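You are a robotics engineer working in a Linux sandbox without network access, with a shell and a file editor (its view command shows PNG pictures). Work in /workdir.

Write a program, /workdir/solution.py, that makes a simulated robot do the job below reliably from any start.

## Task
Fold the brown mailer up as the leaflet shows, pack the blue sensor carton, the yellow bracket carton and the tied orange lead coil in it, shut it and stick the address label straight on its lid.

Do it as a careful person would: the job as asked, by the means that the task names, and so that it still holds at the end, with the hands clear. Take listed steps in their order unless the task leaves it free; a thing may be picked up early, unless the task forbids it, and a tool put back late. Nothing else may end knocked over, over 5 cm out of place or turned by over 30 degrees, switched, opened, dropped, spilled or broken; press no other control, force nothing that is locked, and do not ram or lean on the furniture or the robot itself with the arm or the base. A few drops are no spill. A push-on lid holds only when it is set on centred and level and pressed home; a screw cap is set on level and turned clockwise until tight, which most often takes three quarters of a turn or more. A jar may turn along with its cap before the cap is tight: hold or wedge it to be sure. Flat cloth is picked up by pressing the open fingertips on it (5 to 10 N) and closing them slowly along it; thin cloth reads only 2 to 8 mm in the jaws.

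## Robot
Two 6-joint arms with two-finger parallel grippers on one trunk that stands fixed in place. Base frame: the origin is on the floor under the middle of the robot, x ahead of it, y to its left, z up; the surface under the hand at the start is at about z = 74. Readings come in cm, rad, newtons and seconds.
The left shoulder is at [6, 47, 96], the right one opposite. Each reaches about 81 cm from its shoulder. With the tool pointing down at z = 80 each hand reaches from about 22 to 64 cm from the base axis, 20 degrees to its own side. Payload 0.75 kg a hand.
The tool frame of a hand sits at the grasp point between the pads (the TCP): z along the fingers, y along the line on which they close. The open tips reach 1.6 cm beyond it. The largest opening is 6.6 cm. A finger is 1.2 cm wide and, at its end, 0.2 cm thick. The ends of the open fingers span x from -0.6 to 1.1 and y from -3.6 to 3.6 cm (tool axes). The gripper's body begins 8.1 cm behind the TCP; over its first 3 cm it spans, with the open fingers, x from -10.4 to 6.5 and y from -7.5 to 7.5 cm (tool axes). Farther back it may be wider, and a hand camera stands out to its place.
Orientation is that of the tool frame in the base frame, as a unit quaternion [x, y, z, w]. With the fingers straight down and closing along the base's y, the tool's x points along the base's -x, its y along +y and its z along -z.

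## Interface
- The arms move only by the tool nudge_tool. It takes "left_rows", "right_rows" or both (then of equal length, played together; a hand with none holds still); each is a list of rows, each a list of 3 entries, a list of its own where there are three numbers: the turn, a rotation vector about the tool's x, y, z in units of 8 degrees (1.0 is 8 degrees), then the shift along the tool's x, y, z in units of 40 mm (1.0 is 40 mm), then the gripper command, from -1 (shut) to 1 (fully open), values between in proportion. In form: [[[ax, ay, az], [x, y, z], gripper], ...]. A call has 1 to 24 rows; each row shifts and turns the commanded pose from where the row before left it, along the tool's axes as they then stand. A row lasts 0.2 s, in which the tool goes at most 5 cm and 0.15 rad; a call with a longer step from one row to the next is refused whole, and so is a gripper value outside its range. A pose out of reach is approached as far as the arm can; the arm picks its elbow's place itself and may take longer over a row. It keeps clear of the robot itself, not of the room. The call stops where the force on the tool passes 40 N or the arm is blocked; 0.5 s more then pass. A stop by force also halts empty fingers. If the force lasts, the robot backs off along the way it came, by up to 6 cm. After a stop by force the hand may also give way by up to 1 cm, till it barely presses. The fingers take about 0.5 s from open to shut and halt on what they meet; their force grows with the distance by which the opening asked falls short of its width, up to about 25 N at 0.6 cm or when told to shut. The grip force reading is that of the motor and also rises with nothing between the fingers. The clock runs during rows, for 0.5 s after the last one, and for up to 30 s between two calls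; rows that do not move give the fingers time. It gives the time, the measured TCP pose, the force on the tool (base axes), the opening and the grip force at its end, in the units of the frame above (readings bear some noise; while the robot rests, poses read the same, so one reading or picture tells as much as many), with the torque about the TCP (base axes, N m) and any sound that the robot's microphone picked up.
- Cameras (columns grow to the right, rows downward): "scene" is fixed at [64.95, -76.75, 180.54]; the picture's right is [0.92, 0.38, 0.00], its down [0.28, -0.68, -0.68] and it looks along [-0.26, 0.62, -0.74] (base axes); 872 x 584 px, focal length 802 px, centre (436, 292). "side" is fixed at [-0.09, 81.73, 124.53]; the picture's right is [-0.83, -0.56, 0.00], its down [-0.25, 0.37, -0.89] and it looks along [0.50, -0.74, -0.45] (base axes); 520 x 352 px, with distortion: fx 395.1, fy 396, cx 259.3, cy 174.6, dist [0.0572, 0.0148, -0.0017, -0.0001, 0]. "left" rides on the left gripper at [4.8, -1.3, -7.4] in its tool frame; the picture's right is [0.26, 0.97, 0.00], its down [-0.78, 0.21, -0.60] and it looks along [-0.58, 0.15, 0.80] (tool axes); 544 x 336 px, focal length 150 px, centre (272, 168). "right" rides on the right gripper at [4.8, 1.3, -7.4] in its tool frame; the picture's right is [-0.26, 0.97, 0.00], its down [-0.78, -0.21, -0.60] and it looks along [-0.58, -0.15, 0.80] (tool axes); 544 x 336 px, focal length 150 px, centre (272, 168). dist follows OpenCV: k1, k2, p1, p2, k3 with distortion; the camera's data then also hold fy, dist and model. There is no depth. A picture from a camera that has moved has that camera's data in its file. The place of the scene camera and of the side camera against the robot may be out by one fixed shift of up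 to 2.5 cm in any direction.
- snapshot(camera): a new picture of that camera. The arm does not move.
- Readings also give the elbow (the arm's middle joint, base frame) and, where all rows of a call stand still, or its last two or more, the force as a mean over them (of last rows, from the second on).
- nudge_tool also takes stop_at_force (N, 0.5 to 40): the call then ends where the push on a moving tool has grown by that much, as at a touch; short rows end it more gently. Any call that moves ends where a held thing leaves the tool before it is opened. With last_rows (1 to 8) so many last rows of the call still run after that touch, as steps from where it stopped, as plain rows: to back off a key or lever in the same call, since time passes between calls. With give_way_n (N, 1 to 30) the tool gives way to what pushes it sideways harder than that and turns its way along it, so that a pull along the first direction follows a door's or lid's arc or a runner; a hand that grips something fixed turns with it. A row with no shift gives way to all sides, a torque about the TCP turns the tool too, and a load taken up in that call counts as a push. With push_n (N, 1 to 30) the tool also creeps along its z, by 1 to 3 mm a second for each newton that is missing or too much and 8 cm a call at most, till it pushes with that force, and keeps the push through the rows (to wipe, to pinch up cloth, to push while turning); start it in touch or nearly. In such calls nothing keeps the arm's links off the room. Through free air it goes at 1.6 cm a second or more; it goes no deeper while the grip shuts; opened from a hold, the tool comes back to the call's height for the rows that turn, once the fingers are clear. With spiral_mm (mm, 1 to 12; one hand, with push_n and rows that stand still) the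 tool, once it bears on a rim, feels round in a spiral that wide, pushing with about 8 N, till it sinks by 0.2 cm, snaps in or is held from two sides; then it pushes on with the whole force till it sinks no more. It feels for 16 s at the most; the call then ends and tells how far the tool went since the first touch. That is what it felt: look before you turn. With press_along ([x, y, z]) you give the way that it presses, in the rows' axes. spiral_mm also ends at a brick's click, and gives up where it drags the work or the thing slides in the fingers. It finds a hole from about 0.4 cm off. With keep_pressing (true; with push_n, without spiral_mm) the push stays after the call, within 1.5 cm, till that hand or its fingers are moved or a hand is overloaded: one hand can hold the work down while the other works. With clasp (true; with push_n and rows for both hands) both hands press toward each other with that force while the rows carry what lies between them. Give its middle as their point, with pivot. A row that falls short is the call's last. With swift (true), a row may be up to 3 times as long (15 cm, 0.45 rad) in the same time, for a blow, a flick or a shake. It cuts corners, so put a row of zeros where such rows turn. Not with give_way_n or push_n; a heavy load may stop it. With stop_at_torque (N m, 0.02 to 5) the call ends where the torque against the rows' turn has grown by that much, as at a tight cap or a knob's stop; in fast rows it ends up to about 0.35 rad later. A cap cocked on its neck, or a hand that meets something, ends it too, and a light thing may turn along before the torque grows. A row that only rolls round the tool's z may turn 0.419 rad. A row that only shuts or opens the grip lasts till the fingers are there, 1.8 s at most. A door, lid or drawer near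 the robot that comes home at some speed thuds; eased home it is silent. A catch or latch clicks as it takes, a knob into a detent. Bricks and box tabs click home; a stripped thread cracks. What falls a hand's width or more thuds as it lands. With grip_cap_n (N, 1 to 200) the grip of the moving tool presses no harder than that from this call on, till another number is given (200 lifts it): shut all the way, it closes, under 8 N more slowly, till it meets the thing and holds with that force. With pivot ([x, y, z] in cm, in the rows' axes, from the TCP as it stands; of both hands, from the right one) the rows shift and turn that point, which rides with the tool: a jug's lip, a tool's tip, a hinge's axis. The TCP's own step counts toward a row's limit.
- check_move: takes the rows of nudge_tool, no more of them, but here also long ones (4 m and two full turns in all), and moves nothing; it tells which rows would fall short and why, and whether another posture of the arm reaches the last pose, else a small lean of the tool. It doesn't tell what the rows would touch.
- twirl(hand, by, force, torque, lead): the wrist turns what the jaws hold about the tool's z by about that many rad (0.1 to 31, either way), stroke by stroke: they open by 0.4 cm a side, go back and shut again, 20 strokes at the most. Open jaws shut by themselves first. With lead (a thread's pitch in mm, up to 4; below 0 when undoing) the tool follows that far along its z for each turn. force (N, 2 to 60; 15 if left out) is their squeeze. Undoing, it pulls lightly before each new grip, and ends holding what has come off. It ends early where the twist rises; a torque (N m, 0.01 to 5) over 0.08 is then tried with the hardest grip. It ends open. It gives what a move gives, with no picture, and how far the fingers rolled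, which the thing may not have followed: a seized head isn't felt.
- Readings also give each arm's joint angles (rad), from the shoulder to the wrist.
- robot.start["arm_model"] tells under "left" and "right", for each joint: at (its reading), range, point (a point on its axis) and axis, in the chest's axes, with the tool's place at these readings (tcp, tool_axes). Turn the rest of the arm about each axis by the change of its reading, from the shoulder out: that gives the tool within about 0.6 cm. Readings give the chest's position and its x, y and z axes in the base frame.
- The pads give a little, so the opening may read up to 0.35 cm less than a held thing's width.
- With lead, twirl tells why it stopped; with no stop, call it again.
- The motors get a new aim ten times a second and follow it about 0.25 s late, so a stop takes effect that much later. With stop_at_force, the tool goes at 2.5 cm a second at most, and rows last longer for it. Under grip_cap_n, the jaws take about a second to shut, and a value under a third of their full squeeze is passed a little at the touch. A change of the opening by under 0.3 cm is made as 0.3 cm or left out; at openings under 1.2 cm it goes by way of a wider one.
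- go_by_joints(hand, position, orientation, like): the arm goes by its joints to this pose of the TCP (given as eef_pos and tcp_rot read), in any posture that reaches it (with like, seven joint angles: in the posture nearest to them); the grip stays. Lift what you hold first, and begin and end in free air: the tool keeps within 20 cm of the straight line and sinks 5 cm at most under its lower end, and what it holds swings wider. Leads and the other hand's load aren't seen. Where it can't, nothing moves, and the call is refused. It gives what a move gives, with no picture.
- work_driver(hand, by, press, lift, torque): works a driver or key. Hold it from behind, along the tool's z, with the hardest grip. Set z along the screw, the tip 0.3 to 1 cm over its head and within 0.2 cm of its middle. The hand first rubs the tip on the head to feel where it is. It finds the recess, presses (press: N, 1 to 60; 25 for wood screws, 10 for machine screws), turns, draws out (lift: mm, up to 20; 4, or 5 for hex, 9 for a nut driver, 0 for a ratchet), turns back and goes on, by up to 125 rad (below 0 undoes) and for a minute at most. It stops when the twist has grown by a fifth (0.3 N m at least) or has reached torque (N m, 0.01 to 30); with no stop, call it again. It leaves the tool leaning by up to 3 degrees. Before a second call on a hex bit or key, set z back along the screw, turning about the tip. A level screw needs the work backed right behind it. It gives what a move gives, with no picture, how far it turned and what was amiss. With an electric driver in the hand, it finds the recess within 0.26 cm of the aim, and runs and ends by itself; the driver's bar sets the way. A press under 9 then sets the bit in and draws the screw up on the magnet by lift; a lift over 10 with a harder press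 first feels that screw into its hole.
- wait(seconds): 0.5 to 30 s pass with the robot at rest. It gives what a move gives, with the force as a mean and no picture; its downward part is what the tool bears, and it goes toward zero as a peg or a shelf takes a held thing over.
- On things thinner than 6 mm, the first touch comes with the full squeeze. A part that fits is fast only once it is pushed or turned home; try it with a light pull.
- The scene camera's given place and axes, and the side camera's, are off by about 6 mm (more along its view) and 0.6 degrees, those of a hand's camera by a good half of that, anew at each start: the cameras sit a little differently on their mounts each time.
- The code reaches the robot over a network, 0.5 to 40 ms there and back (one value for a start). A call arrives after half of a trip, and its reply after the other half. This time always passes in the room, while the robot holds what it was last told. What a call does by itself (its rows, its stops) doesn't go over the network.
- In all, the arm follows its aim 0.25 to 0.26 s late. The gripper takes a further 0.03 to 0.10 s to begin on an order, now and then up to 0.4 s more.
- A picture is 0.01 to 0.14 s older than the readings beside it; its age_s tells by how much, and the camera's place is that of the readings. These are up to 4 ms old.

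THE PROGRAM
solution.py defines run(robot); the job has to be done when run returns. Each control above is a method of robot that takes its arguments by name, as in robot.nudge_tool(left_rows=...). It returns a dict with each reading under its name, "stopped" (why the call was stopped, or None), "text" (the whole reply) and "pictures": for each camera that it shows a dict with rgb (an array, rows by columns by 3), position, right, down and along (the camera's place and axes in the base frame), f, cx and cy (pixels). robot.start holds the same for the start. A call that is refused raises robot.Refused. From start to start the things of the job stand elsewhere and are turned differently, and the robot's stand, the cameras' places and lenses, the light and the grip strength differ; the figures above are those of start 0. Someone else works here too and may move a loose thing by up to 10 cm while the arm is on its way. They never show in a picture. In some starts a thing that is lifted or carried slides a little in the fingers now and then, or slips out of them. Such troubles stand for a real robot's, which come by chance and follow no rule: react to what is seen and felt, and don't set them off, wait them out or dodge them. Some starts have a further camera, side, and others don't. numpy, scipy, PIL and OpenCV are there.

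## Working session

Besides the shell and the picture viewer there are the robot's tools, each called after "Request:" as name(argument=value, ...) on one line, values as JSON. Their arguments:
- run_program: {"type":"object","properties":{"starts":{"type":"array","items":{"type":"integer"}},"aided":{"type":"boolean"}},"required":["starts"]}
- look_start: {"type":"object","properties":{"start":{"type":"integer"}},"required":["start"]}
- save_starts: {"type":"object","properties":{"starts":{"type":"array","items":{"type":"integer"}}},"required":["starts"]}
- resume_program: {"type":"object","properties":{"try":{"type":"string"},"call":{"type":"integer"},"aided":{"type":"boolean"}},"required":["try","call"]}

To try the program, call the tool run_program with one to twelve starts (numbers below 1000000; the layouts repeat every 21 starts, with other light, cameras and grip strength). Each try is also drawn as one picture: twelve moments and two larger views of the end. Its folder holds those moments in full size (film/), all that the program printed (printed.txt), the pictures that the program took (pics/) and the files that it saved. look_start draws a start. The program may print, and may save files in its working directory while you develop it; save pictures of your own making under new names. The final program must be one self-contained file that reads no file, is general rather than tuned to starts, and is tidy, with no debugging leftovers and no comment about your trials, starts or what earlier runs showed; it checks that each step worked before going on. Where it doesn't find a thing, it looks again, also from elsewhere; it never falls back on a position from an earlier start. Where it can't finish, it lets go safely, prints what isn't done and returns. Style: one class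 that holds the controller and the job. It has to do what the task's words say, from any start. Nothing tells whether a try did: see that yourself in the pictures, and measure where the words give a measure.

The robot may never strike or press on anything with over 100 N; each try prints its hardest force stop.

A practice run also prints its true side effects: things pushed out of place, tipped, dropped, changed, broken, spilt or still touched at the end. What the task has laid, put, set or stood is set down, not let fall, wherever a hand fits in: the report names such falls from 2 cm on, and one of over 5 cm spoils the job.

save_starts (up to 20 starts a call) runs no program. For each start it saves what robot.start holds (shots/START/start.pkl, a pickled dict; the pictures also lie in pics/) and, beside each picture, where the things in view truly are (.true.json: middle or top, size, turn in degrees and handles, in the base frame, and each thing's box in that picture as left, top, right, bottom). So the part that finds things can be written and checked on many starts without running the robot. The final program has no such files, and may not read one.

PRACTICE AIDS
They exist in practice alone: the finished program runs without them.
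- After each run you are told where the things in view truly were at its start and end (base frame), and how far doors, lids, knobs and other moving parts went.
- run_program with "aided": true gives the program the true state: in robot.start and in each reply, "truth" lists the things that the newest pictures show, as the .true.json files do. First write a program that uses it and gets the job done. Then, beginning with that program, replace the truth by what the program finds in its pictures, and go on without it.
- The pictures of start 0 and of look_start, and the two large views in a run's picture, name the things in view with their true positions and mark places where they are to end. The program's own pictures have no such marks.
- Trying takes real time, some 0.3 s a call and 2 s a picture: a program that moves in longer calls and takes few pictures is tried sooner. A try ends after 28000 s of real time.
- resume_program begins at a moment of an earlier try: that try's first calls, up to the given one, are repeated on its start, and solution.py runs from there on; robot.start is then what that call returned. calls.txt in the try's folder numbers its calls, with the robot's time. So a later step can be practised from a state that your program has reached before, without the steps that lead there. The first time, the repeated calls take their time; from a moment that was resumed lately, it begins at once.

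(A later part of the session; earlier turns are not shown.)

```bash
cd /workdir; ls; cd src; wc -l *.py; cat p0.py p1.py
```

```text
L
S
dev
fits.py
geo.py
pics
runs
sheet.py
shots
solution.py
src
start0
summ.py
t.py
txt.py
v
    75 dev.py
    51 dry.py
     6 ed.py
     6 fin.py
     8 mk.py
    11 off.py
   175 p0.py
   183 p1.py
   243 p2.py
   278 p3.py
   110 p4.py
    79 p5.py
   122 p6.py
   188 p7.py
   271 p8.py
     7 reach.py
    11 rec.py
    26 t1.py
    21 t10.py
    12 t11.py
     8 t12.py
    49 t13.py
    25 t14.py
     7 t2.py
    18 t20.py
     8 t3.py
    15 t4.py
    21 t5.py
    22 t6.py
     7 t7.py
    26 t8.py
    19 t9.py
    20 tips.py
    11 x1.py
    17 x10.py
    11 x11.py
    26 x12.py
     7 x13.py
    12 x14.py
    11 x15.py
    10 x16.py
     4 x17.py
    31 x2.py
     6 x3.py
    39 x4.py
    15 x5.py
    16 x6.py
    23 x7.py
    20 x8.py
    13 x9.py
     8 xa.py
     7 xb.py
     6 xh.py
     6 xj.py
  2427 total
"""Fold a die-cut mailer, pack it, shut it and label it, with two arms and their hand cameras.

Lengths are in cm, forces in N, and angles in degrees unless they are joint readings or estimator
states. The job is written in the mailer's frame: origin under the middle of its floor, u to the
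right, v toward the lid, z up. A hand, like a side of the mailer, is -1 (left) or +1 (right).
"""
import re

import cv2
import numpy as np
from scipy.ndimage import map_coordinates
from scipy.spatial.transform import Rotation

LEFT, RIGHT = -1, 1
NAME = {LEFT: 'left', RIGHT: 'right'}
WALL = {1: 'back', -1: 'front'}
U, V, UP = np.eye(3)
BENCH_Z = 74.0

# Arm: shoulders, links, joint ranges (rad) and joint stiffness (N m / rad).
SHOULDER = {LEFT: np.array([6., 47., 96.]), RIGHT: np.array([6., -47., 96.])}
UPPER_ARM, FOREARM, WRIST = np.array([5.955, 0., 30.]), 30., 19.97
JOINT_LOW = np.array([-3.0, -1.78, .07, -3.0, .15, -3.0])
JOINT_HIGH = np.array([3.0, 1.19, 3.07, 3.0, 2.16, 3.0])
STIFFNESS = np.array([43., 265., 227., 78., 37., 10.4])
OPEN, TIP = 6.6, 1.6
BASE_FRONT, BASE_TOP = 17.5, 83.

# An open fingertip's corner (tool axes); in the left camera, the two borders that leave it and their normals (px).
FINGER_CORNER = np.array([.85, 3.36, TIP])
FINGER_BORDERS = {-1: [[(-30, 3), (-.1, -1)], [(-.8, 13), (1, .06)]], 1: [[(27, 14), (.46, -.89)], [(-5, 11), (-.91, -.42)]]}

# Die-cut: for each panel its parent, a point on its crease, the crease's axis and its outline.
CARD = .3
PANELS = {
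    'floor': (None, None, None, [(-9.32, -5.65), (9.32, -5.65), (9.32, 5.65), (-9.32, 5.65)]),
    'front': ('floor', (0, -5.65), -U, [(-9, -11.36), (-1, -11.36), (-.7, -10.65), (0, -10.35), (.7, -10.65),
                                        (1, -11.36), (9, -11.36), (9, -5.65), (-9, -5.65)]),
    'back': ('floor', (0, 5.65), U, [(-9, 5.65), (9, 5.65), (9, 11.45), (-9, 11.45)]),
    'lid': ('back', (0, 11.45), U, [(-8.2, 11.45), (8.2, 11.45), (8.2, 22.42), (-8.2, 22.42)]),
    'tuck': ('lid', (0, 22.42), U, [(-7.7, 22.42), (7.7, 22.42), (7.7, 26), (7.3, 27.1), (6.1, 27.7),
                                    (-6.1, 27.7), (-7.3, 27.1), (-7.7, 26)]),
}
SIDE_PANELS = {
    'front ear': ('front', 9, [(9, -11.2), (11.6, -11), (14, -9.6), (14, -6.3), (13.7, -5.9), (9, -5.9)]),
    'back ear': ('back', 9, [(9, 5.9), (13.7, 5.9), (14, 6.3), (14, 9.6), (11.6, 11), (9, 11.2)]),
    'outer': ('floor', 9.32, [(9.32, -5.65), (15.13, -5.65), (15.13, 5.65), (9.32, 5.65)]),
    'ridge': ('outer', 15.13, [(15.13, -5.35), (15.81, -5.35), (15.81, 5.35), (15.13, 5.35)]),
    'inner': ('ridge', 15.81, [(15.81, -5.35), (21.25, -5.05), (21.25, -4), (21.65, -3.8), (21.65, -2.2),
                               (21.25, -2), (21.25, 2), (21.65, 2.2), (21.65, 3.8), (21.25, 4), (21.25, 5.05),
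                               (15.81, 5.35)]),
    'wing': ('lid', 8.2, [(8.2, 11.5), (9.6, 12), (10.75, 13), (11.9, 14.5), (13, 16.3), (13, 19.9), (8.2, 21.8)]),
}
PANELS.update({(name, s): ((parent, s) if parent in SIDE_PANELS else parent, (s * crease, 0), -s * V,
                           [(s * u, v) for u, v in outline[::s]])
               for s in NAME for name, (parent, crease, outline) in SIDE_PANELS.items()})

# Spots by which the flat blank may be dragged, and the frame in which the mailer stands square to the robot.
DRAG_SPOTS = np.array([(s * u, v, 0.) for s in NAME for u, v in ((18.5, -2.5), (18.5, 2.5), (12, -3), (12, 3), (11.5, 8.3), (11.3, -8.3), (6, -8.7),
                                                                (10.7, 17), (5.5, 20), (5, 25), (5, 14), (2, -8))])
SQUARE = np.array([[0., 1, 0], [-1, 0, 0], [0, 0, 1]])

# While a wall is cranked over by an ear: the wall's angles, and the ear's that keep the hand off the bench.
EAR_PATH = {1: ((0, 20, 60, 90, 120, 170), (78, 60, 25, -5, -45, -78)),
            -1: ((0, 20, 40, 70, 90, 150, 170), (88, 88, 75, 22, 2, -45, -47))}

# Rolling a side wall over: u and z of the inner fingertip, the tool's lean, its opening and its pitch.
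ROLL_ENTRY = ((22, 8, 35, 0, 0), (23, 1.6, 40, 0, 0), (21.5, 1.6, 48, 0, 0), (19.8, 1.9, 52, 0, 0), (18.6, 2, 52, 0, 0))
ROLL_OVER = ((16.6, 4.7, 60, 0, 0), (14.4, 7.2, 60, 3, 0), (11.8, 8.3, 60, 5.4, 0), (9.5, 8.7, 60, 5.4, 0),
             (7.9, 8.5, 60, 5.4, 0), (6.6, 7.6, 55, 5.4, 3), (6.1, 6.2, 50, 5.4, 7), (6.1, 4.7, 35, 4.4, 13),
             (6.2, 3.6, 18, 3.8, 19), (6.3, 2.5, 6, 3.7, 24), (6.4, 1.2, 0, 3.7, 30))
ROLL_AGAIN = ((19, 11, 45, 5.4, 0), (17, 8.6, 60, 5.4, 0)) + ROLL_OVER[2:]
ROLL_SQUEEZE = ((7.2, 1.4, -4, 2.6, 30), (7.8, 1.6, -4, 1.9, 30), (8.3, 1.8, -4, 1.2, 30), (8.6, 1.9, -4, .2, 30))

LID_HINGE, LID_LENGTH, LID_TOP = np.array([0, 5.65, 5.95]), 10.97, 6.1

# The label: its size, its height on the feeder (base frame), and its middle on the lid.
LABEL_SIZE, LABEL_Z, LABEL_PLACE = (8., 6.), 81.5, np.array([2.3, .15, LID_TOP])

# The goods, in the order of packing: their size; the point where the jaws take them, and the jaws' width before and
# after; their place in the mailer, how far they are slid left to it, and the tool's lean there.
GOODS = {'blue sensor carton': ((7.4, 3.6, 1.8), (np.zeros(3), OPEN, 4.4), (-5.1, .6, 1.2, -12)),
         'yellow bracket carton': ((5.6, 3.6, 1.8), (-V, OPEN, 4.3), (-.7, 1.6, 1.5, 0)),
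         'orange lead coil': ((5.2, 5.2, 1.7), (-2 * U, 3.2, 2.7), (4.6, -1.3, 0, 0))}

# Where the left hand has room to turn, and where both hands reach all of the folded mailer (base frame).
FREE, HANDY = np.array([38., 42., BENCH_Z]), np.array([39.5, 2.5])

# The plan of the bench: the base-frame places of its cells.
CELL = .5
PLAN = np.dstack([*np.mgrid[8:86:CELL, -58:76:CELL], np.full((156, 268), BENCH_Z)])

# Estimator state: per hand 6 joint offsets, 3 of base shift and 6 of camera mount; then a twist of
# the camera that holds for one picture only, the mailer's x, y and yaw, and its crease angles.
HAND_STATE = {LEFT: np.arange(15), RIGHT: np.arange(15, 30)}
WOBBLE, PLACE = np.arange(30, 36), np.arange(36, 39)
CREASE = {name: 38 + i for i, name in enumerate(PANELS) if i}
HAND_SPREAD = [.035] * 6 + [.5] * 3 + [.3] * 3 + [.007] * 3
WOBBLE_SPREAD = [.1] * 3 + [.005] * 3


def unit(v):
    return np.asarray(v, float) / np.linalg.norm(v)


def spin(axis, rad=1.):
    """The matrix of a turn by the rotation vector axis * rad."""
    return cv2.Rodrigues(np.asarray(axis, float) * rad)[0]


def turn(axis, degrees):
    return spin(axis, np.radians(degrees))


def wrap(rad):
    return (rad + np.pi) % (2 * np.pi) - np.pi


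def tool(camera_side, lean=0., toward=0.):
    """Tool axes: fingers down with the camera at that bearing, then the tips leant toward a bearing."""
    return turn(turn(UP, toward) @ -V, lean) @ turn(UP, camera_side) @ np.diag([1., -1., -1.])


def inward(hand, lean, camera_side=-90., toward=180., pitch=0.):
    """Tool axes for a hand that leans in from its own side and pitches its tips toward the lid.

    The bearings are the right hand's, and are mirrored for the left.
    """
    return turn(turn(UP, 90 + hand * (toward - 90)) @ -V, lean) @ turn(U, pitch) @ tool(90 + hand * (camera_side - 90))


def forward(hand, q):
    """TCP, tool axes, and each joint's axis and a point on it."""
    point, frame, axes, points = SHOULDER[hand], np.eye(3), [], []
    links = (0 * UP, UPPER_ARM, FOREARM * UP, 0 * UP, 0 * UP, WRIST * UP)
    for angle, axis, link in zip(q, (UP, V, V, UP, V, UP), links):
        axes.append(frame @ axis)
        points.append(point)
        frame = frame @ spin(axis, angle)
        point = point + frame @ link
    return point, frame, np.array(axes), np.array(points)


def inverse(hand, point, frame):
    """Joint angles for a TCP pose, elbow up; beyond reach, those of the stretched arm."""
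    wrist = point - WRIST * frame[:, 2] - SHOULDER[hand]
    out, far, upper = np.hypot(*wrist[:2]), np.linalg.norm(wrist), np.linalg.norm(UPPER_ARM)
    waist = np.arctan2(wrist[1], wrist[0])
    first = np.arctan2(out, wrist[2]) - np.arccos(min((upper ** 2 + far ** 2 - FOREARM ** 2) / (2 * upper * far), 1))
    second = np.arctan2(out - upper * np.sin(first), wrist[2] - upper * np.cos(first)) % (2 * np.pi)
    shoulder = first - np.arctan2(UPPER_ARM[0], UPPER_ARM[2])
    rest = (spin(UP, waist) @ spin(V, second)).T @ frame
    return np.array([waist, shoulder, second - shoulder, np.arctan2(rest[1, 2], rest[0, 2]),
                     np.arccos(np.clip(rest[2, 2], -1, 1)), np.arctan2(rest[2, 1], -rest[2, 0])])


class MailerJob:
    """The arms' controller, the estimator of the mailer's state, and the job itself."""

    def __init__(self, robot):
        self.robot, self.last = robot, robot.start
        self.state = np.zeros(39 + len(CREASE))
        self.cover = np.diag(np.square(HAND_SPREAD * 2 + WOBBLE_SPREAD + [0.] * (3 + len(CREASE))) + 1e-6)
        self.command, self.aim, self.gap, self.force, self.heading, self.lag, self.mount = ({} for _ in range(7))
        for hand in NAME:
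            point, frame = self.command[hand] = self.reading(hand)
            place, axes = self.stated_camera(self.last['pictures'][NAME[hand]])
            self.mount[hand] = frame.T @ (place - point), frame.T @ axes
            self.aim[hand], self.force[hand] = self.joints(hand), np.zeros(3)
            self.gap[hand] = min(self.opening(hand), OPEN)
            self.heading[hand], self.lag[hand] = np.zeros(6), np.zeros((2, 6))
        self.cast, self.clicks, self.packing = {}, 0, False
        self.tips = []  #D
        self.state[PLACE] = 35, 0, -np.pi / 2
        self.bench_edge, self.leaflet, self.goods, self.views = 33., 58., {}, []

    # ------------------------------------------------------------------ arms

    def reading(self, hand):
        return (np.array(self.last[NAME[hand] + '_eef_pos'], float),
                Rotation.from_quat(self.last[NAME[hand] + '_tcp_rot']).as_matrix())

    def joints(self, hand):
        return inverse(hand, *self.reading(hand))

    def opening(self, hand):
        return self.last[NAME[hand] + '_finger_gap']

    def mailer_frame(self, state=None):
        x, y, yaw = (self.state if state is None else state)[PLACE]
        return np.array([x, y, BENCH_Z]), spin(UP, yaw)

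    def local(self, point):
        origin, axes = self.mailer_frame()
        return (np.asarray(point, float) - origin) @ axes

    def world(self, point):
        origin, axes = self.mailer_frame()
        return origin + np.asarray(point, float) @ axes.T

    def pose(self, hand, q=None):
        """The calibrated TCP pose in the mailer's frame, as read or at the joint readings q."""
        error = self.state[HAND_STATE[hand]]
        point, frame = forward(hand, (self.joints(hand) if q is None else q) + error[:6])[:2]
        return self.local(point + error[6:9]), self.mailer_frame()[1].T @ frame

    def solve(self, hand, point, frame):
        """The joint readings for a TCP pose in the mailer's frame, or None where it is out of reach."""
        error = self.state[HAND_STATE[hand]]
        q = inverse(hand, self.world(point) - error[6:9], self.mailer_frame()[1] @ frame)
        reached = q[2] > .25 and (q - error[:6] > JOINT_LOW).all() and (q - error[:6] < JOINT_HIGH).all()
        return q - error[:6] if reached else None

    def tip(self, hand, finger=0):
        """Where a fingertip (+1 or -1 along the tool's y, 0 between the two) is."""
        point, frame = self.pose(hand)
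        return point + frame @ [0, finger * self.opening(hand) / 2, TIP]

    def felt(self, hand):
        return np.array(self.last[NAME[hand] + '_force']) @ self.mailer_frame()[1]

    def settle(self, hand):
        """Plan on from where the hand is, not from where it was sent."""
        self.aim[hand] = self.joints(hand)

    def swing_and_roll(self, hand, point, frame):
        """The tool's lean as a rotation vector, and its roll, unwrapped about the wrist's middle."""
        axis = np.cross(frame[:, 2], UP)
        swing = axis / (np.linalg.norm(axis) + 1e-9) * np.arccos(np.clip(-frame[2, 2], -1, 1))
        side = spin(swing).T @ frame[:, 0]
        out = self.world(point - WRIST * frame[:, 2]) - SHOULDER[hand]
        middle = np.arctan2(out[1], out[0]) + np.pi - self.state[PLACE[2]]
        return np.r_[swing, middle + wrap(np.arctan2(side[1], side[0]) - middle)]

    def trace(self, hand, ways, step):
        """Cut way points into rows of (joint readings, opening, force).

        A way point may give: p, the place of a fingertip; finger, which one; R, the tool's axes; gap;
        F, the force to bear on the work; step, the longest step; rows, the least number of rows;
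        sweep, to go straight in the joints' space instead of the room's.
        """
        rows = [(self.aim[hand], self.gap[hand], self.force[hand])]
        for way in ways:
            q, gap, force = rows[-1]
            point, frame = self.pose(hand, q)
            lever = np.array([0, way.get('finger', 0) / 2, 0])
            start = point + frame @ (lever * gap + TIP * UP)
            end, end_frame = np.array(way.get('p', start), float), way.get('R', frame)
            end_gap, end_force = way.get('gap', gap), np.array(way.get('F', force), float)
            goal = self.solve(hand, end - end_frame @ (lever * end_gap + TIP * UP), end_frame)
            if way.get('sweep') and goal is not None:
                count = 1 + int(np.abs((goal - q) * [1.5, 1.5, 1.5, 1, 1, 1]).sum() / .18)
                rows += [(q + t * (goal - q), end_gap, end_force) for t in np.arange(1, count + 1) / count]
                continue
            attitude = self.swing_and_roll(hand, start, frame)
            change = self.swing_and_roll(hand, end, end_frame) - attitude
            if np.trace(frame.T @ end_frame) > 2.7:
                change[3] = wrap(change[3])
            count = int(np.ceil(max(way.get('rows', 1), np.linalg.norm(end - start) / way.get('step', step),
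                                    np.linalg.norm(change) / .125, abs(end_gap - gap) / 1.7)))
            for t in np.arange(1, count + 1) / count:
                *swing, roll = attitude + t * change
                frame, width = spin(swing) @ tool(np.degrees(roll)), gap + t * (end_gap - gap)
                q = self.solve(hand, start + t * (end - start) - frame @ (lever * width + TIP * UP), frame)
                if q is None or np.abs(q - rows[-1][0]).max() > 1:
                    self.log('unreachable', hand, way, t, rows[-1][0])  #D
                    raise RuntimeError(f'the {NAME[hand]} hand cannot reach where it has to')
                rows.append((q, width, force + t * (end_force - force)))
        return rows[1:]

    @staticmethod
    def friction(hand, q, torque):
        """How far (rad) each joint trails its command; it grows with the load on the joint."""
        reach = forward(hand, q)[1][:2, 2] @ [np.cos(q[0]), np.sin(q[0])]
        elbow = 3.45 * np.sin(q[1] + q[2]) + .72 * reach
        shoulder = elbow + 5.7 * np.sin(q[1]) + 1.14 * np.cos(q[1])
        return np.array([5.5, .2 + 2 * abs(shoulder - torque[1]), 6 + .8 * abs(elbow - torque[2]), 2, 2.2, 5]) / 1000

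    def compensate(self, hand, rows):
        """The poses to command so that the soft joints follow the rows and bear their forces."""
        mark, run, poses = self.joints(hand), np.zeros(6), []
        for q, gap, force in rows:
            moved = np.abs(q - mark) > .001
            heading = np.where(moved, np.sign(q - mark), self.heading[hand])
            run = run * (heading == self.heading[hand]) + np.abs(q - mark) * moved
            mark, self.heading[hand] = np.where(moved, q, mark), heading
            point, _, axes, points = forward(hand, q)
            torque = np.cross(axes, point - points) @ self.mailer_frame()[1] @ force / 100
            learnt = (self.lag[hand][0] * (1 + heading) + self.lag[hand][1] * (1 - heading)) / 2
            lead = learnt + heading * self.friction(hand, q, torque) + torque / STIFFNESS
            poses.append((*forward(hand, q + lead)[:2], gap))
        return poses, run

    def play(self, poses, carrying=False):
        """Send hands through commanded poses, {hand: [(point, axes, opening)]}. True unless they were stopped.

        The robot also stops when card slips from between the fingers; unless a thing is carried, it is sent on.
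        """
        count, done, slips = max(map(len, poses.values())), 0, 0
        while done < count:
            rows, at, marks = {NAME[hand] + '_rows': [] for hand in poses}, dict(self.command), []
            while done < count and len(marks) < 24:
                steps = {hand: (p[done][0] - at[hand][0], Rotation.from_matrix(at[hand][1].T @ p[done][1]).as_rotvec())
                         for hand, p in poses.items()}
                parts = 1 + int(max(max(np.linalg.norm(a) / 4.8, np.linalg.norm(b) / .145) for a, b in steps.values()))
                for hand, (shift, twist) in steps.items():
                    point, frame = at[hand]
                    rows[NAME[hand] + '_rows'].append([(np.degrees(twist) / 8 / parts).tolist(), (shift @ frame / 4 / parts).tolist(),
                                                       float(np.clip(2 * poses[hand][done][2] / OPEN - 1, -1, 1))])
                    at[hand] = point + shift / parts, frame @ spin(twist / parts)
                marks.append(done)
                done += parts == 1
            self.last = self.robot.nudge_tool(**rows)
            self.clicks += self.last.get('heard', '').count('click')
            self.heard()  #D
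            stop = self.last['stopped']
            short = [hand for hand in poses if any(key.startswith(NAME[hand] + ' hand out of reach') for key in self.last)]
            if stop or short: self.log('!!!', stop, [(k, v) for k, v in self.last.items() if 'reach' in k])  #D
            if not stop:
                self.command = at
                for hand in short:
                    self.command[hand] = self.compensate(hand, [(self.joints(hand), 0, self.force[hand])])[0][0][:2]
                continue
            idle = {hand: (*at[hand], self.gap[hand]) for hand in NAME if hand not in poses}
            self.command, row = {hand: self.reading(hand) for hand in NAME}, re.search(r'row (\d+)', stop)
            if 'left the tool' in stop and row and not carrying and slips < 5:
                poses, done = {**poses, **{hand: [pose] * count for hand, pose in idle.items()}}, marks[int(row[1]) - 1]
                slips += 1
                continue
            for hand in poses:
                self.force[hand] = np.zeros(3)
                self.settle(hand)
            if any(self.force[hand].any() for hand in idle):
                self.play({hand: [pose] for hand, pose in idle.items()})
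            return False
        return True

    def move(self, ways, step=3., free=True, carrying=False):
        """Move one hand or both, {hand: way points}; in free air the joints' lag is learnt. True if not stopped."""
        traces = {hand: self.trace(hand, way if isinstance(way, list) else [way], step) for hand, way in ways.items()}
        count = max(map(len, traces.values()))
        poses, runs, before = {}, {}, dict(self.command)
        for hand, trace in traces.items():
            poses[hand], runs[hand] = self.compensate(hand, [trace[((i + 1) * len(trace) - 1) // count] for i in range(count)])
            self.aim[hand], self.gap[hand], self.force[hand] = trace[-1]
        if not self.play(poses, carrying):
            return False
        for hand in ways:
            gentle = np.linalg.norm(poses[hand][-1][0] - ([before[hand]] + poses[hand])[-2][0]) < 1.4
            if free and gentle and not self.force[hand].any():
                miss = np.clip(self.aim[hand] - self.joints(hand), -.01, .01) * (runs[hand] > .01)
                self.lag[hand] += miss * (.45 + .15 * np.outer([1, -1], self.heading[hand]))
        return True

    def go(self, hand, p=None, R=None, free=True, **way):
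        """Move one hand to one way point."""
        way.update({key: value for key, value in (('p', p), ('R', R)) if value is not None})
        return self.move({hand: way}, free=free)
```

```bash
cd /workdir/src; cat p7.py p8.py
```

```text
    # ------------------------------------------------------------------ goods

    def find_goods(self, *names):
        """Look over the bench from one place after another until these things are found."""
        missing = list(names)
        for x, y in ((46, 36), (46, 46), (54, 30), (46, 58), (40, 16), (36, 0)):
            self.rise(LEFT, height=10)
            self.move({LEFT: [dict(p=self.tip(LEFT) * [1, 1, 0] + 24 * UP), self.from_base(self.gaze([x, y, BENCH_Z], 24, tool(90)))]}, step=4)
            self.views.append(self.snap(LEFT))
            seen = {name: self.see_goods(self.views[-1], name) for name in missing}
            self.goods.update({name: pose for name, pose in seen.items() if pose})
            missing = [name for name in missing if not seen[name]]
            self.told(*names)  #D
            if not missing:
                return
        raise RuntimeError(f'the {missing[0]} is nowhere to be seen')

    def choose_grip(self, name, any_grip):
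        """How best to take a thing: its own axes, and the tool's in them. None if it is out of reach."""
        (middle, axes), (length, width, _), options = self.goods[name], GOODS[name][0], []
        attitudes = [(14, 0)] + [(pitch, lean) for lean in (0, -12, 12, -22, 22) for pitch in (0, 28, -14, -28)] * any_grip
        for bearing in range(0, 360, 180 if length > width else 20):
            for pitch, lean in attitudes:
                own, grip = axes @ turn(UP, bearing), inward(LEFT, lean, 90, pitch=pitch)
                frame = own @ grip
                spot = middle + own @ GOODS[name][1][0] - TIP * frame[:, 2]
                postures = [self.solve(LEFT, self.local(spot + up * UP), self.mailer_frame()[1].T @ frame) for up in (0, 9)]
                if all(q is not None and q[1] < 1.1 and q[2] > .45 and q[4] > .3 and abs(q[5]) < 2.65 for q in postures):
                    options.append((np.linalg.norm(middle - 14 * frame[:, 0] - FREE) + abs(pitch - 14) / 4 + abs(lean), own, grip))
        return min(options, key=lambda option: option[0])[1:] if options else None

    def ferry(self, p, frame, height, carrying=False):
        """Take the left hand across the bench to that height above p (base frame), turning it where there is room."""
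        self.settle(LEFT)
        start, end = self.world(self.tip(LEFT)), np.array(p, float)
        first = min(height, 5) if start[2] < BENCH_Z + 3 else height
        ways = [dict(p=start), dict(p=start + .6 * (FREE - start)), dict(p=end + .5 * (FREE - end), R=frame), dict(p=end)]
        for way, level in zip(ways, (first, first, height, height)):
            way['p'][2] = BENCH_Z + level
        self.move({LEFT: [self.from_base(way) for way in ways]}, step=2.5, carrying=carrying)

    def descend(self, spot, heights):
        """Lower the left hand toward a spot, through these heights above it, until it is held up. Where to keep it."""
        point, frame = self.pose(LEFT, self.aim[LEFT])
        correction, miss = np.zeros(3), point + TIP * frame[:, 2] - self.tip(LEFT)
        for height in heights:
            correction += miss * [.6, .6, 0]
            self.move({LEFT: dict(p=spot + correction + height * UP, step=.8)}, free=False, carrying=True)
            miss = spot + height * UP - self.tip(LEFT)
            self.rep('lower', LEFT)  #D
            if miss[2] < -.5:
                return spot + correction + (height - miss[2] - .1) * UP
        return spot + correction

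    def room(self, name, point):
        """How far a point (base frame) lies from the goods other than that one."""
        return min(np.linalg.norm(np.maximum(np.abs((point - middle) @ axes)[:2] - np.divide(GOODS[other][0][1::-1], 2), 0))
                   for other, (middle, axes) in self.goods.items() if other != name)

    def shove(self, name, goal=None):
        """Drag a thing under the closed fingertips: to that place (base frame), or else to where it has more room."""
        middle, axes = self.goods[name]
        if goal is None:
            goal = max((middle + 4.5 * turn(UP, bearing) @ U for bearing in range(0, 360, 20)),
                       key=lambda end: min(self.room(name, end), 8) - np.linalg.norm(end - FREE) / 5)
        top = self.local(middle) + GOODS[name][0][2] / 2 * UP
        self.rise(LEFT, height=6)
        self.move({LEFT: [dict(p=top + 5 * UP, gap=0), dict(p=top + .7 * UP, step=1)]})
        self.land(LEFT, top)
        self.move({LEFT: [dict(F=-5 * UP, rows=2), dict(p=self.tip(LEFT) + (goal - middle) @ self.mailer_frame()[1], step=.5)]}, free=False)
        self.rise(LEFT)
        self.log('shoved', name, middle, goal)  #D
        self.goods[name] = goal, axes

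    def pick(self, name, any_grip):
        """Take a thing after a close look at it. The tool's axes in its own, or None if the jaws are empty."""
        (length, width, _), (point, gap, _), _ = GOODS[name]
        for _ in range(7):
            choice, expected = self.choose_grip(name, any_grip), self.goods[name][0]
            if not choice:
                return None
            planned, grip = choice
            self.ferry(expected + planned @ point, planned @ grip, 9)
            self.go(LEFT, self.tip(LEFT) * [1, 1, 0] + 5 * UP, gap=OPEN, step=1)
            seen = self.see_goods(self.snap(LEFT), name)
            if not seen:
                return None
            middle, axes = self.goods[name] = seen
            own = planned if length == width else axes @ turn(UP, 180 * (axes[:, 0] @ planned[:, 0] < 0))
            self.told(name)  #D
            if np.linalg.norm(middle - expected) > 1.2 or own[:, 0] @ planned[:, 0] < .95:
                continue
            spot = self.local(middle + own @ point) * [1, 1, 0]
            if min(self.room(name, middle + own @ (point + side * gap / 2 * U)) for side in NAME) > 1.1:
                self.go(LEFT, spot + 3 * UP, self.mailer_frame()[1].T @ own @ grip, gap=gap, step=.7)
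                if self.descend(spot + .5 * UP, (.6, 0))[2] < 1:
                    self.move({LEFT: [dict(gap=0, rows=5), dict(rows=2)]}, free=False)
                    self.rep('gripped', LEFT)  #D
                    if self.opening(LEFT) > .4:
                        return grip
                    self.let_go(LEFT, gap, 9)
                    continue
            self.shove(name)
        return None

    def set_down(self, spot, slide=0.):
        """Lower the carried thing until it rests, and slide it left to that spot. False if it is held up high above."""
        if self.opening(LEFT) < .3:
            return True
        above = max(self.tip(LEFT)[2] - spot[2], .4)
        reached = self.descend(spot + slide * U, [height for height in (6.5, 5, 4, 2.6, 1.7, 1, .3) if height < above])
        if reached[2] > spot[2] + 3.5:
            return False
        self.move({LEFT: dict(p=reached - slide * U, step=.4, rows=2)}, free=False, carrying=True)
        self.rep('set down', LEFT)  #D
        return True

    def release(self, name):
        """Let a thing go, and see where it lies."""
        self.peek('', 'left');self.told(name)  #D
        tip, frame = self.tip(LEFT), self.pose(LEFT)[1]
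        self.move({LEFT: [dict(gap=GOODS[name][1][2], rows=4), dict(rows=1), dict(p=tip - 3 * frame[:, 2], step=1)]}, free=False)
        self.go(LEFT, (tip - 8 * frame[:, 2]) * [1, 1, 0] + 9 * UP, gap=OPEN)
        seen = self.see_goods(self.snap(LEFT), name)
        if seen:
            self.goods[name] = seen
            self.told(name)  #D
        else:
            self.find_goods(name)

    def park(self, name):
        """Move a thing to a clear spot on the left of the bench."""
        bench, card, white = self.plan(self.views)
        clear = cv2.distanceTransform(self.cleaned(bench > card + white, 7, cv2.MORPH_CLOSE).astype('u1'), cv2.DIST_L2, 3) * CELL
        for other, (middle, _) in self.goods.items():
            clear = np.minimum(clear, np.linalg.norm(PLAN - middle, axis=2) - 4 + 99 * (other == name))
        x, y = PLAN[..., 0], PLAN[..., 1]
        merit = 10 * np.minimum(clear, 6.5) - np.abs(x - self.goods[name][0][0]) / 4 - y - 999 * ((y < 48) | (y > 66) | (np.abs(x - 44) > 11))
        spot, own = PLAN.reshape(-1, 3)[merit.argmax()], turn(UP, -20)
        grip = self.pick(name, True)
        if grip is None:
            self.find_goods(name)
        else:
            spot = spot + own @ GOODS[name][1][0]
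            self.ferry(spot, own @ grip, 4.5, True)
            self.set_down(self.local(spot) + .5 * UP)
            self.release(name)

    def stow(self, name, spot, slide, frame):
        """Carry a thing over the mailer, see how it sits in the jaws, and set it down with the fingertips at that spot."""
        for _ in range(3):
            self.ferry(self.world(spot + slide * U), self.mailer_frame()[1] @ frame, 9.5, True)
            if self.opening(LEFT) < .3:
                return
            self.expect(shift=.4, yaw=1.5)
            view = self.snap(LEFT)
            if self.absorb(view):
                tip = self.tip(LEFT)
                held = self.see_goods(view, name, tip[2] - .5)
                astray = self.local(held[0]) + GOODS[name][1][0] - tip if held else np.zeros(3)
                self.log('   astray', astray)  #D
                if self.set_down(spot - np.clip(astray, -3, 3) * [1, 1, 0], slide):
                    return
            self.ferry(FREE, self.mailer_frame()[1] @ frame, 9.5, True)
            self.overview([RIGHT])
            self.rest(RIGHT)
        raise RuntimeError(f'the {name} could not be lowered into the mailer')

    def pack(self, name):
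        """Put a thing in its place in the mailer, clear of the side walls, where the lid's wings go."""
        (length, width, _), (point, *_), (u, v, slide, lean) = GOODS[name]
        for _ in range(7):
            middle, axes = self.local(self.goods[name][0]), self.mailer_frame()[1].T @ self.goods[name][1]
            if abs(middle[0]) < 8.5 and abs(middle[1]) < 5:
                excess = abs(middle[0]) + (np.abs(axes[0, :2]) @ [width, length] if length > width else width) / 2 - 7.9
                if excess > 0:
                    self.ferry(self.goods[name][0], self.mailer_frame()[1] @ inward(LEFT, 0, 90, pitch=20), 9.5)
                    self.shove(name, self.world(middle - np.sign(middle[0]) * (excess + .7) * U))
                return
            if not self.choose_grip(name, False):
                self.park(name)
            elif self.pick(name, False) is None:
                self.find_goods(name)
            else:
                self.stow(name, [u, v, CARD + .5 - lean / 40] + point, slide, inward(LEFT, lean, 90, pitch=14))
                self.release(name)
        raise RuntimeError(f'the {name} did not get into the mailer')

    # ------------------------------------------------------------------ the job

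    def gaze_at(self, middle, u, v, distance, side, lean, hands=(LEFT, RIGHT)):
        """Bring each hand's camera to bear on a spot on its own side of a place (base frame). Their views."""
        self.move({hand: self.from_base(self.gaze(middle + SQUARE @ [hand * u, v, 0], distance, SQUARE @ inward(hand, lean, side)))
                   for hand in hands})
        return [self.snap(hand) for hand in hands]

    def rest(self, hand):
        """Take a hand up and out to its own side."""
        self.move({hand: [dict(p=self.tip(hand) * [1, 1, 0] + max(self.tip(hand)[2], 16) * UP, F=[0, 0, 0]),
                          self.from_base(dict(p=[34, 3 - hand * 24, BENCH_Z + 20], R=SQUARE @ inward(hand, 20), gap=OPEN))]})

    def locate_blank(self, views):
        """Find the flat blank anywhere on the bench: in these views or, failing that, in new ones."""
        for y in (0, 8, -8, None):
            found = self.find_blank(views)
            if found:
                self.state[PLACE] = found
                self.expect(shift=2.5, yaw=4)
                return
            if y is not None:
                views = self.gaze_at(np.array([36, y, BENCH_Z]), 15, 0, 26, -90, 5)
        raise RuntimeError('the blank is nowhere to be seen')

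    def survey(self):
        """Find the blank, learn from it where the hands truly are, and find the goods."""
        self.views = [self.prepare(hand, dict(self.last['pictures'][NAME[hand]])) for hand in NAME]
        self.measure_bench(self.views)
        self.locate_blank(self.views)
        for posture in ((15, 0, 24, -90, 5), (15, 3, 20, 0, 10), (13, 0, 20, 90, 5), (15, -3, 22, 0, 15), (6, 3, 16, -90, 25), (2, -5, 20, -90, 45)):
            views = self.gaze_at(np.clip(self.world(5 * V), [36, -5, 0], [max(self.leaflet - 24, 37), 8, 99]), *posture)
            for view in views:
                self.sight_fingertips(view)
                if not self.absorb(view):
                    self.locate_blank(views)
                    self.absorb(view)
            self.views += views
        self.measure_bench(self.views[2:])
        self.log('bench', self.bench_edge, self.leaflet)  #D
        self.rest(RIGHT)
        self.find_goods(*GOODS)

    def overview(self, hands=(LEFT, RIGHT), flat=False):
        """Look at the mailer with these hands; where it is not as expected, search more widely. The views."""
        for attempt in range(4):
            views = self.gaze_at(self.world(4 * V * flat + 2 * UP), 9, -4 - 2 * flat, 15 + 5 * min(attempt, 2), -90, 40, hands)
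            if sum([self.absorb(view) for view in views]) >= (1 if attempt else len(hands)):
                return views
            if flat:
                self.locate_blank(views)
            else:
                self.expect(shift=1 + 2.5 * attempt, yaw=3 + 5 * attempt)
        raise RuntimeError('the mailer is not where it should be')

    def starting_x(self):
        return np.clip(min(self.leaflet - 28.5, max(self.bench_edge + 9, 32)), 30, 36.3)

    def working_x(self):
        return np.clip(self.bench_edge + 10, 41, 43.5)

    def clear_bench(self):
        """Move the goods out of the way of the folding, and to where they can be taken for packing."""
        pivots = np.array([self.world(4 * V)[:2], [self.working_x() + 4, 6], [self.starting_x() + 4, 9]])
        for name in sorted(GOODS, key=lambda name: -self.goods[name][0][1]) * 3:
            place = self.goods[name][0][:2]
            in_the_way = np.linalg.norm(pivots - place, axis=1).min() < 29.5 or abs(place[0] - self.working_x()) < 10 and place[1] < 46
            if in_the_way or not self.choose_grip(name, False):
                self.park(name)

    def place_blank(self):
        """Drag the blank square to the robot, its lid just short of the leaflet."""
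        goal = np.array([self.starting_x(), 9, -np.pi / 2])
        for _ in range(8):
            self.overview(flat=True)
            miss = goal - self.state[PLACE]
            if np.abs(miss[:2]).max() < 1.2 and abs(wrap(miss[2])) < .07:
                self.state[PLACE[2]] = goal[2] - wrap(miss[2])
                return
            self.drag(*goal[:2])
        raise RuntimeError('the blank would not slide to its place')

    def raise_wall(self, end):
        """Stand the back (+1) or the front (-1) wall up."""
        wall, ear = WALL[end], WALL[end] + ' ear'
        for _ in range(4):
            frame = inward(RIGHT, 0, 90, pitch=10 * (self.state[PLACE[0]] > 37))
            self.go(RIGHT, [9, -2, 12], frame, gap=OPEN)
            self.hold(RIGHT, 5.6, -1.5, frame, OPEN)
            self.expect(shift=.2, yaw=1)
            self.inspect(LEFT, [-10, 5 * end, 0])
            angle = self.pinch_ear(end)
            if angle:
                self.crank_wall(end, angle, self.working_x(), 6)
                self.expect({wall: 90, (ear, LEFT): -12 - 8 * end, (ear, RIGHT): -30 - 12 * end}, 8, shift=.7, yaw=3)
                self.expect({'lid': 0}, 3)
            else:
                self.let_go(LEFT)
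                self.expect({(ear, LEFT): 15}, 15, shift=.5, yaw=2)
            self.rise(RIGHT, height=13)
            self.overview()
            self.peek()  #D
            if self.angle(wall) > 70:
                return
            if self.angle(wall) > 15:
                break
        raise RuntimeError(f'the {wall} wall does not stand')

    def fold_ears(self, hand):
        """Fold both ears of a side in, while the other hand holds the other side's flap down."""
        frame, ends = inward(-hand, 12, 180), list(WALL)
        for _ in range(3):
            self.go(-hand, [-hand * 19, -2, 12], frame, gap=OPEN)
            self.hold(-hand, -hand * 18.5, 0, frame, OPEN)
            for end in ends:
                self.fold_ear(hand, end)
                self.expect({(WALL[end] + ' ear', hand): 86}, 5, shift=.3, yaw=1)
            self.expect({name: self.angle(name) - 3 for name in WALL.values()}, 5)
            self.rise(-hand)
            views = self.overview()
            ends = [end for end in WALL if self.sticks_out((WALL[end] + ' ear', hand), views)]
            self.log('ears out', ends)  #D
            if not ends:
                return
        raise RuntimeError(f'a {NAME[hand]} ear does not stay in')

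    def take_front(self, hand):
        for _ in range(3):
            if self.pinch_front(hand):
                return
            self.let_go(hand)
            self.expect({'front': self.angle('front')}, 6, shift=1, yaw=3)
            self.overview()
        raise RuntimeError('the front wall could not be gripped')

    def lock_side(self, hand):
        """Roll a side wall over its ears and lock it, while the other hand holds the mailer by its front wall."""
        flap, raised, self.clicks = [(part, hand) for part in ('outer', 'ridge', 'inner')], False, 0
        for _ in range(4):
            self.take_front(-hand)
            self.slide(-hand, *((39.5, 11.3) if hand == RIGHT else (44, 4)))
            self.expect({'front': 89}, 2, shift=.5, yaw=2)
            self.inspect(hand, [hand * 11, -3, 2])
            if not raised:
                self.get_under(hand, 21.3 if hand == LEFT else 9.5)
            raised |= self.roll_wall(hand, ROLL_AGAIN if raised else ROLL_OVER) > .6
            if self.clicks:
                break
            self.let_go(-hand)
            self.expect(zip(flap, np.multiply(raised, (60, 45, 75))), 5 + 15 * raised, shift=1, yaw=3)
            self.expect({wall: self.angle(wall) - 2 for wall in WALL.values()}, 5)
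            self.overview()
        else:
            raise RuntimeError(f'the {NAME[hand]} wall did not lock')
        self.expect({**dict(zip(flap, (90, 80, 99))), ('front ear', hand): 90, ('back ear', hand): 90}, .5)
        if hand == RIGHT:
            self.rest(hand)
            self.slide(-hand, *HANDY)
        self.let_go(-hand)
        self.expect({'back': 88}, 3, shift=.5, yaw=1.5)
        self.overview()

    def pack_goods(self):
        self.packing = True
        self.rest(RIGHT)
        for name in GOODS:
            self.pack(name)
        self.ferry(FREE, SQUARE @ inward(LEFT, 10, 180), 14)

    def view_lid(self, angles, spread, hands=(LEFT,)):
        """Look at the lid, expecting its creases to stand near these angles."""
        self.expect(angles, spread, shift=.8, yaw=3)
        self.move({hand: self.gaze([hand * 5, -2, 7], 14, inward(hand, 42)) for hand in hands})
        if not self.look(*hands):
            self.overview(hands)

    def fold_tuck(self):
        """Crease the tuck; a mailer that has strayed is first slid back."""
        for _ in range(4):
            self.view_lid({'lid': 0}, 2, NAME)
            if (np.abs(self.state[PLACE] - [*HANDY, -np.pi / 2]) > (2.5, 3, .12)).any():
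                hand = LEFT if self.state[PLACE[1]] > -2 else RIGHT
                self.rest(-hand)
                self.take_front(hand)
                self.slide(hand, *HANDY)
                self.let_go(hand)
            elif self.crease_tuck(LEFT):
                self.expect({'tuck': 46}, 6, shift=.5, yaw=1)
                self.go(LEFT, [-16, 0, 24], inward(LEFT, 25, 0))
                return
        raise RuntimeError('the tuck could not be gripped')

    def shut(self):
        """Put the wings in, and shut the lid with the tuck inside the front wall."""
        for _ in range(5):
            if self.lid_angle() < 74:
                if self.lid_angle() > 40:
                    self.pin_lid(RIGHT)
                elif not self.enter_wings():
                    self.view_lid({name: self.angle(name) for name in ('lid', ('wing', LEFT), ('wing', RIGHT))}, 6, NAME)
                    continue
                self.view_lid({name: self.angle(name) for name in ('lid', 'tuck')}, 5)
                self.ck('wings')  #D
                self.close_lid(LEFT)
                self.view_lid({'lid': 70, 'tuck': 85}, 15, NAME)
                self.peek()  #D
            if self.lid_angle() > 66:
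                home = self.press_lid(LEFT)
                self.expect({'tuck': 89}, 1)
                self.view_lid({'lid': 91 if home else self.lid_angle()}, 3)
                if home and self.lid_angle() > 79:
                    return
            if self.lid_angle() < 40:
                self.view_lid({('wing', hand): 55 for hand in NAME}, 10, NAME)
        raise RuntimeError('the lid is not shut')

    def stick_label(self):
        """Take the label off its feeder, stick it on the lid, and check that it sits straight."""
        for _ in range(3):
            seen = self.find_label()
            if not seen:
                raise RuntimeError('the label is not on its feeder')
            self.lab('found')  #D
            swing = self.take_label(*seen)
            self.view_lid({}, 0)
            self.ck('label')  #D
            if self.lay_label(swing):
                break
        else:
            raise RuntimeError('the label could not be peeled off')
        self.rub_label()
        self.move({LEFT: self.gaze(LABEL_PLACE, 12, inward(LEFT, 25))})
        view, axes = self.snap(LEFT), self.mailer_frame()[1] @ turn(UP, 90)
        self.absorb(view)
        seen = self.see_label(view, self.world(LABEL_PLACE), axes, 3)
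        self.lab('end')  #D
        if not seen or abs(seen[1][:, 0] @ axes[:, 1]) > .1:
            raise RuntimeError('the label is not seen straight on the lid')

    def steps(self):
        return (('find the blank and the goods', self.survey), ('move the goods aside', self.clear_bench),
                ('lay the blank square', self.place_blank),
                ('raise the back wall', lambda: self.raise_wall(1)), ('raise the front wall', lambda: self.raise_wall(-1)),
                ('fold the left ears in', lambda: self.fold_ears(LEFT)), ('fold the right ears in', lambda: self.fold_ears(RIGHT)),
                ('lock the left wall', lambda: self.lock_side(LEFT)), ('lock the right wall', lambda: self.lock_side(RIGHT)),
                ('pack the goods', self.pack_goods), ('crease the tuck', self.fold_tuck), ('shut the lid', self.shut),
                ('stick the label on', self.stick_label))

    def withdraw(self, hand):
        """Set down what a hand still carries, let go, and take the hand clear."""
        self.settle(hand)
        if hand == LEFT and not self.gap[hand] and self.opening(hand) > 1:
            self.set_down(self.tip(hand) * [1, 1, 0] + .5 * UP)
        self.let_go(hand, min(self.opening(hand) + 2, OPEN))
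        self.rest(hand)

    def run(self):
        left = list(self.steps())
        try:
            while left:
                left[0][1]()
                del left[0]
            print('The mailer is folded, packed, shut and labelled.')
        except (RuntimeError, self.robot.Refused) as trouble:
            print(f'Stopped: {trouble}. Not done:', ', '.join(what for what, _ in left))
        for hand in NAME:
            try:
                self.withdraw(hand)
            except (RuntimeError, self.robot.Refused) as trouble:
                print(f'The {NAME[hand]} hand stays where it is: {trouble}.')
```

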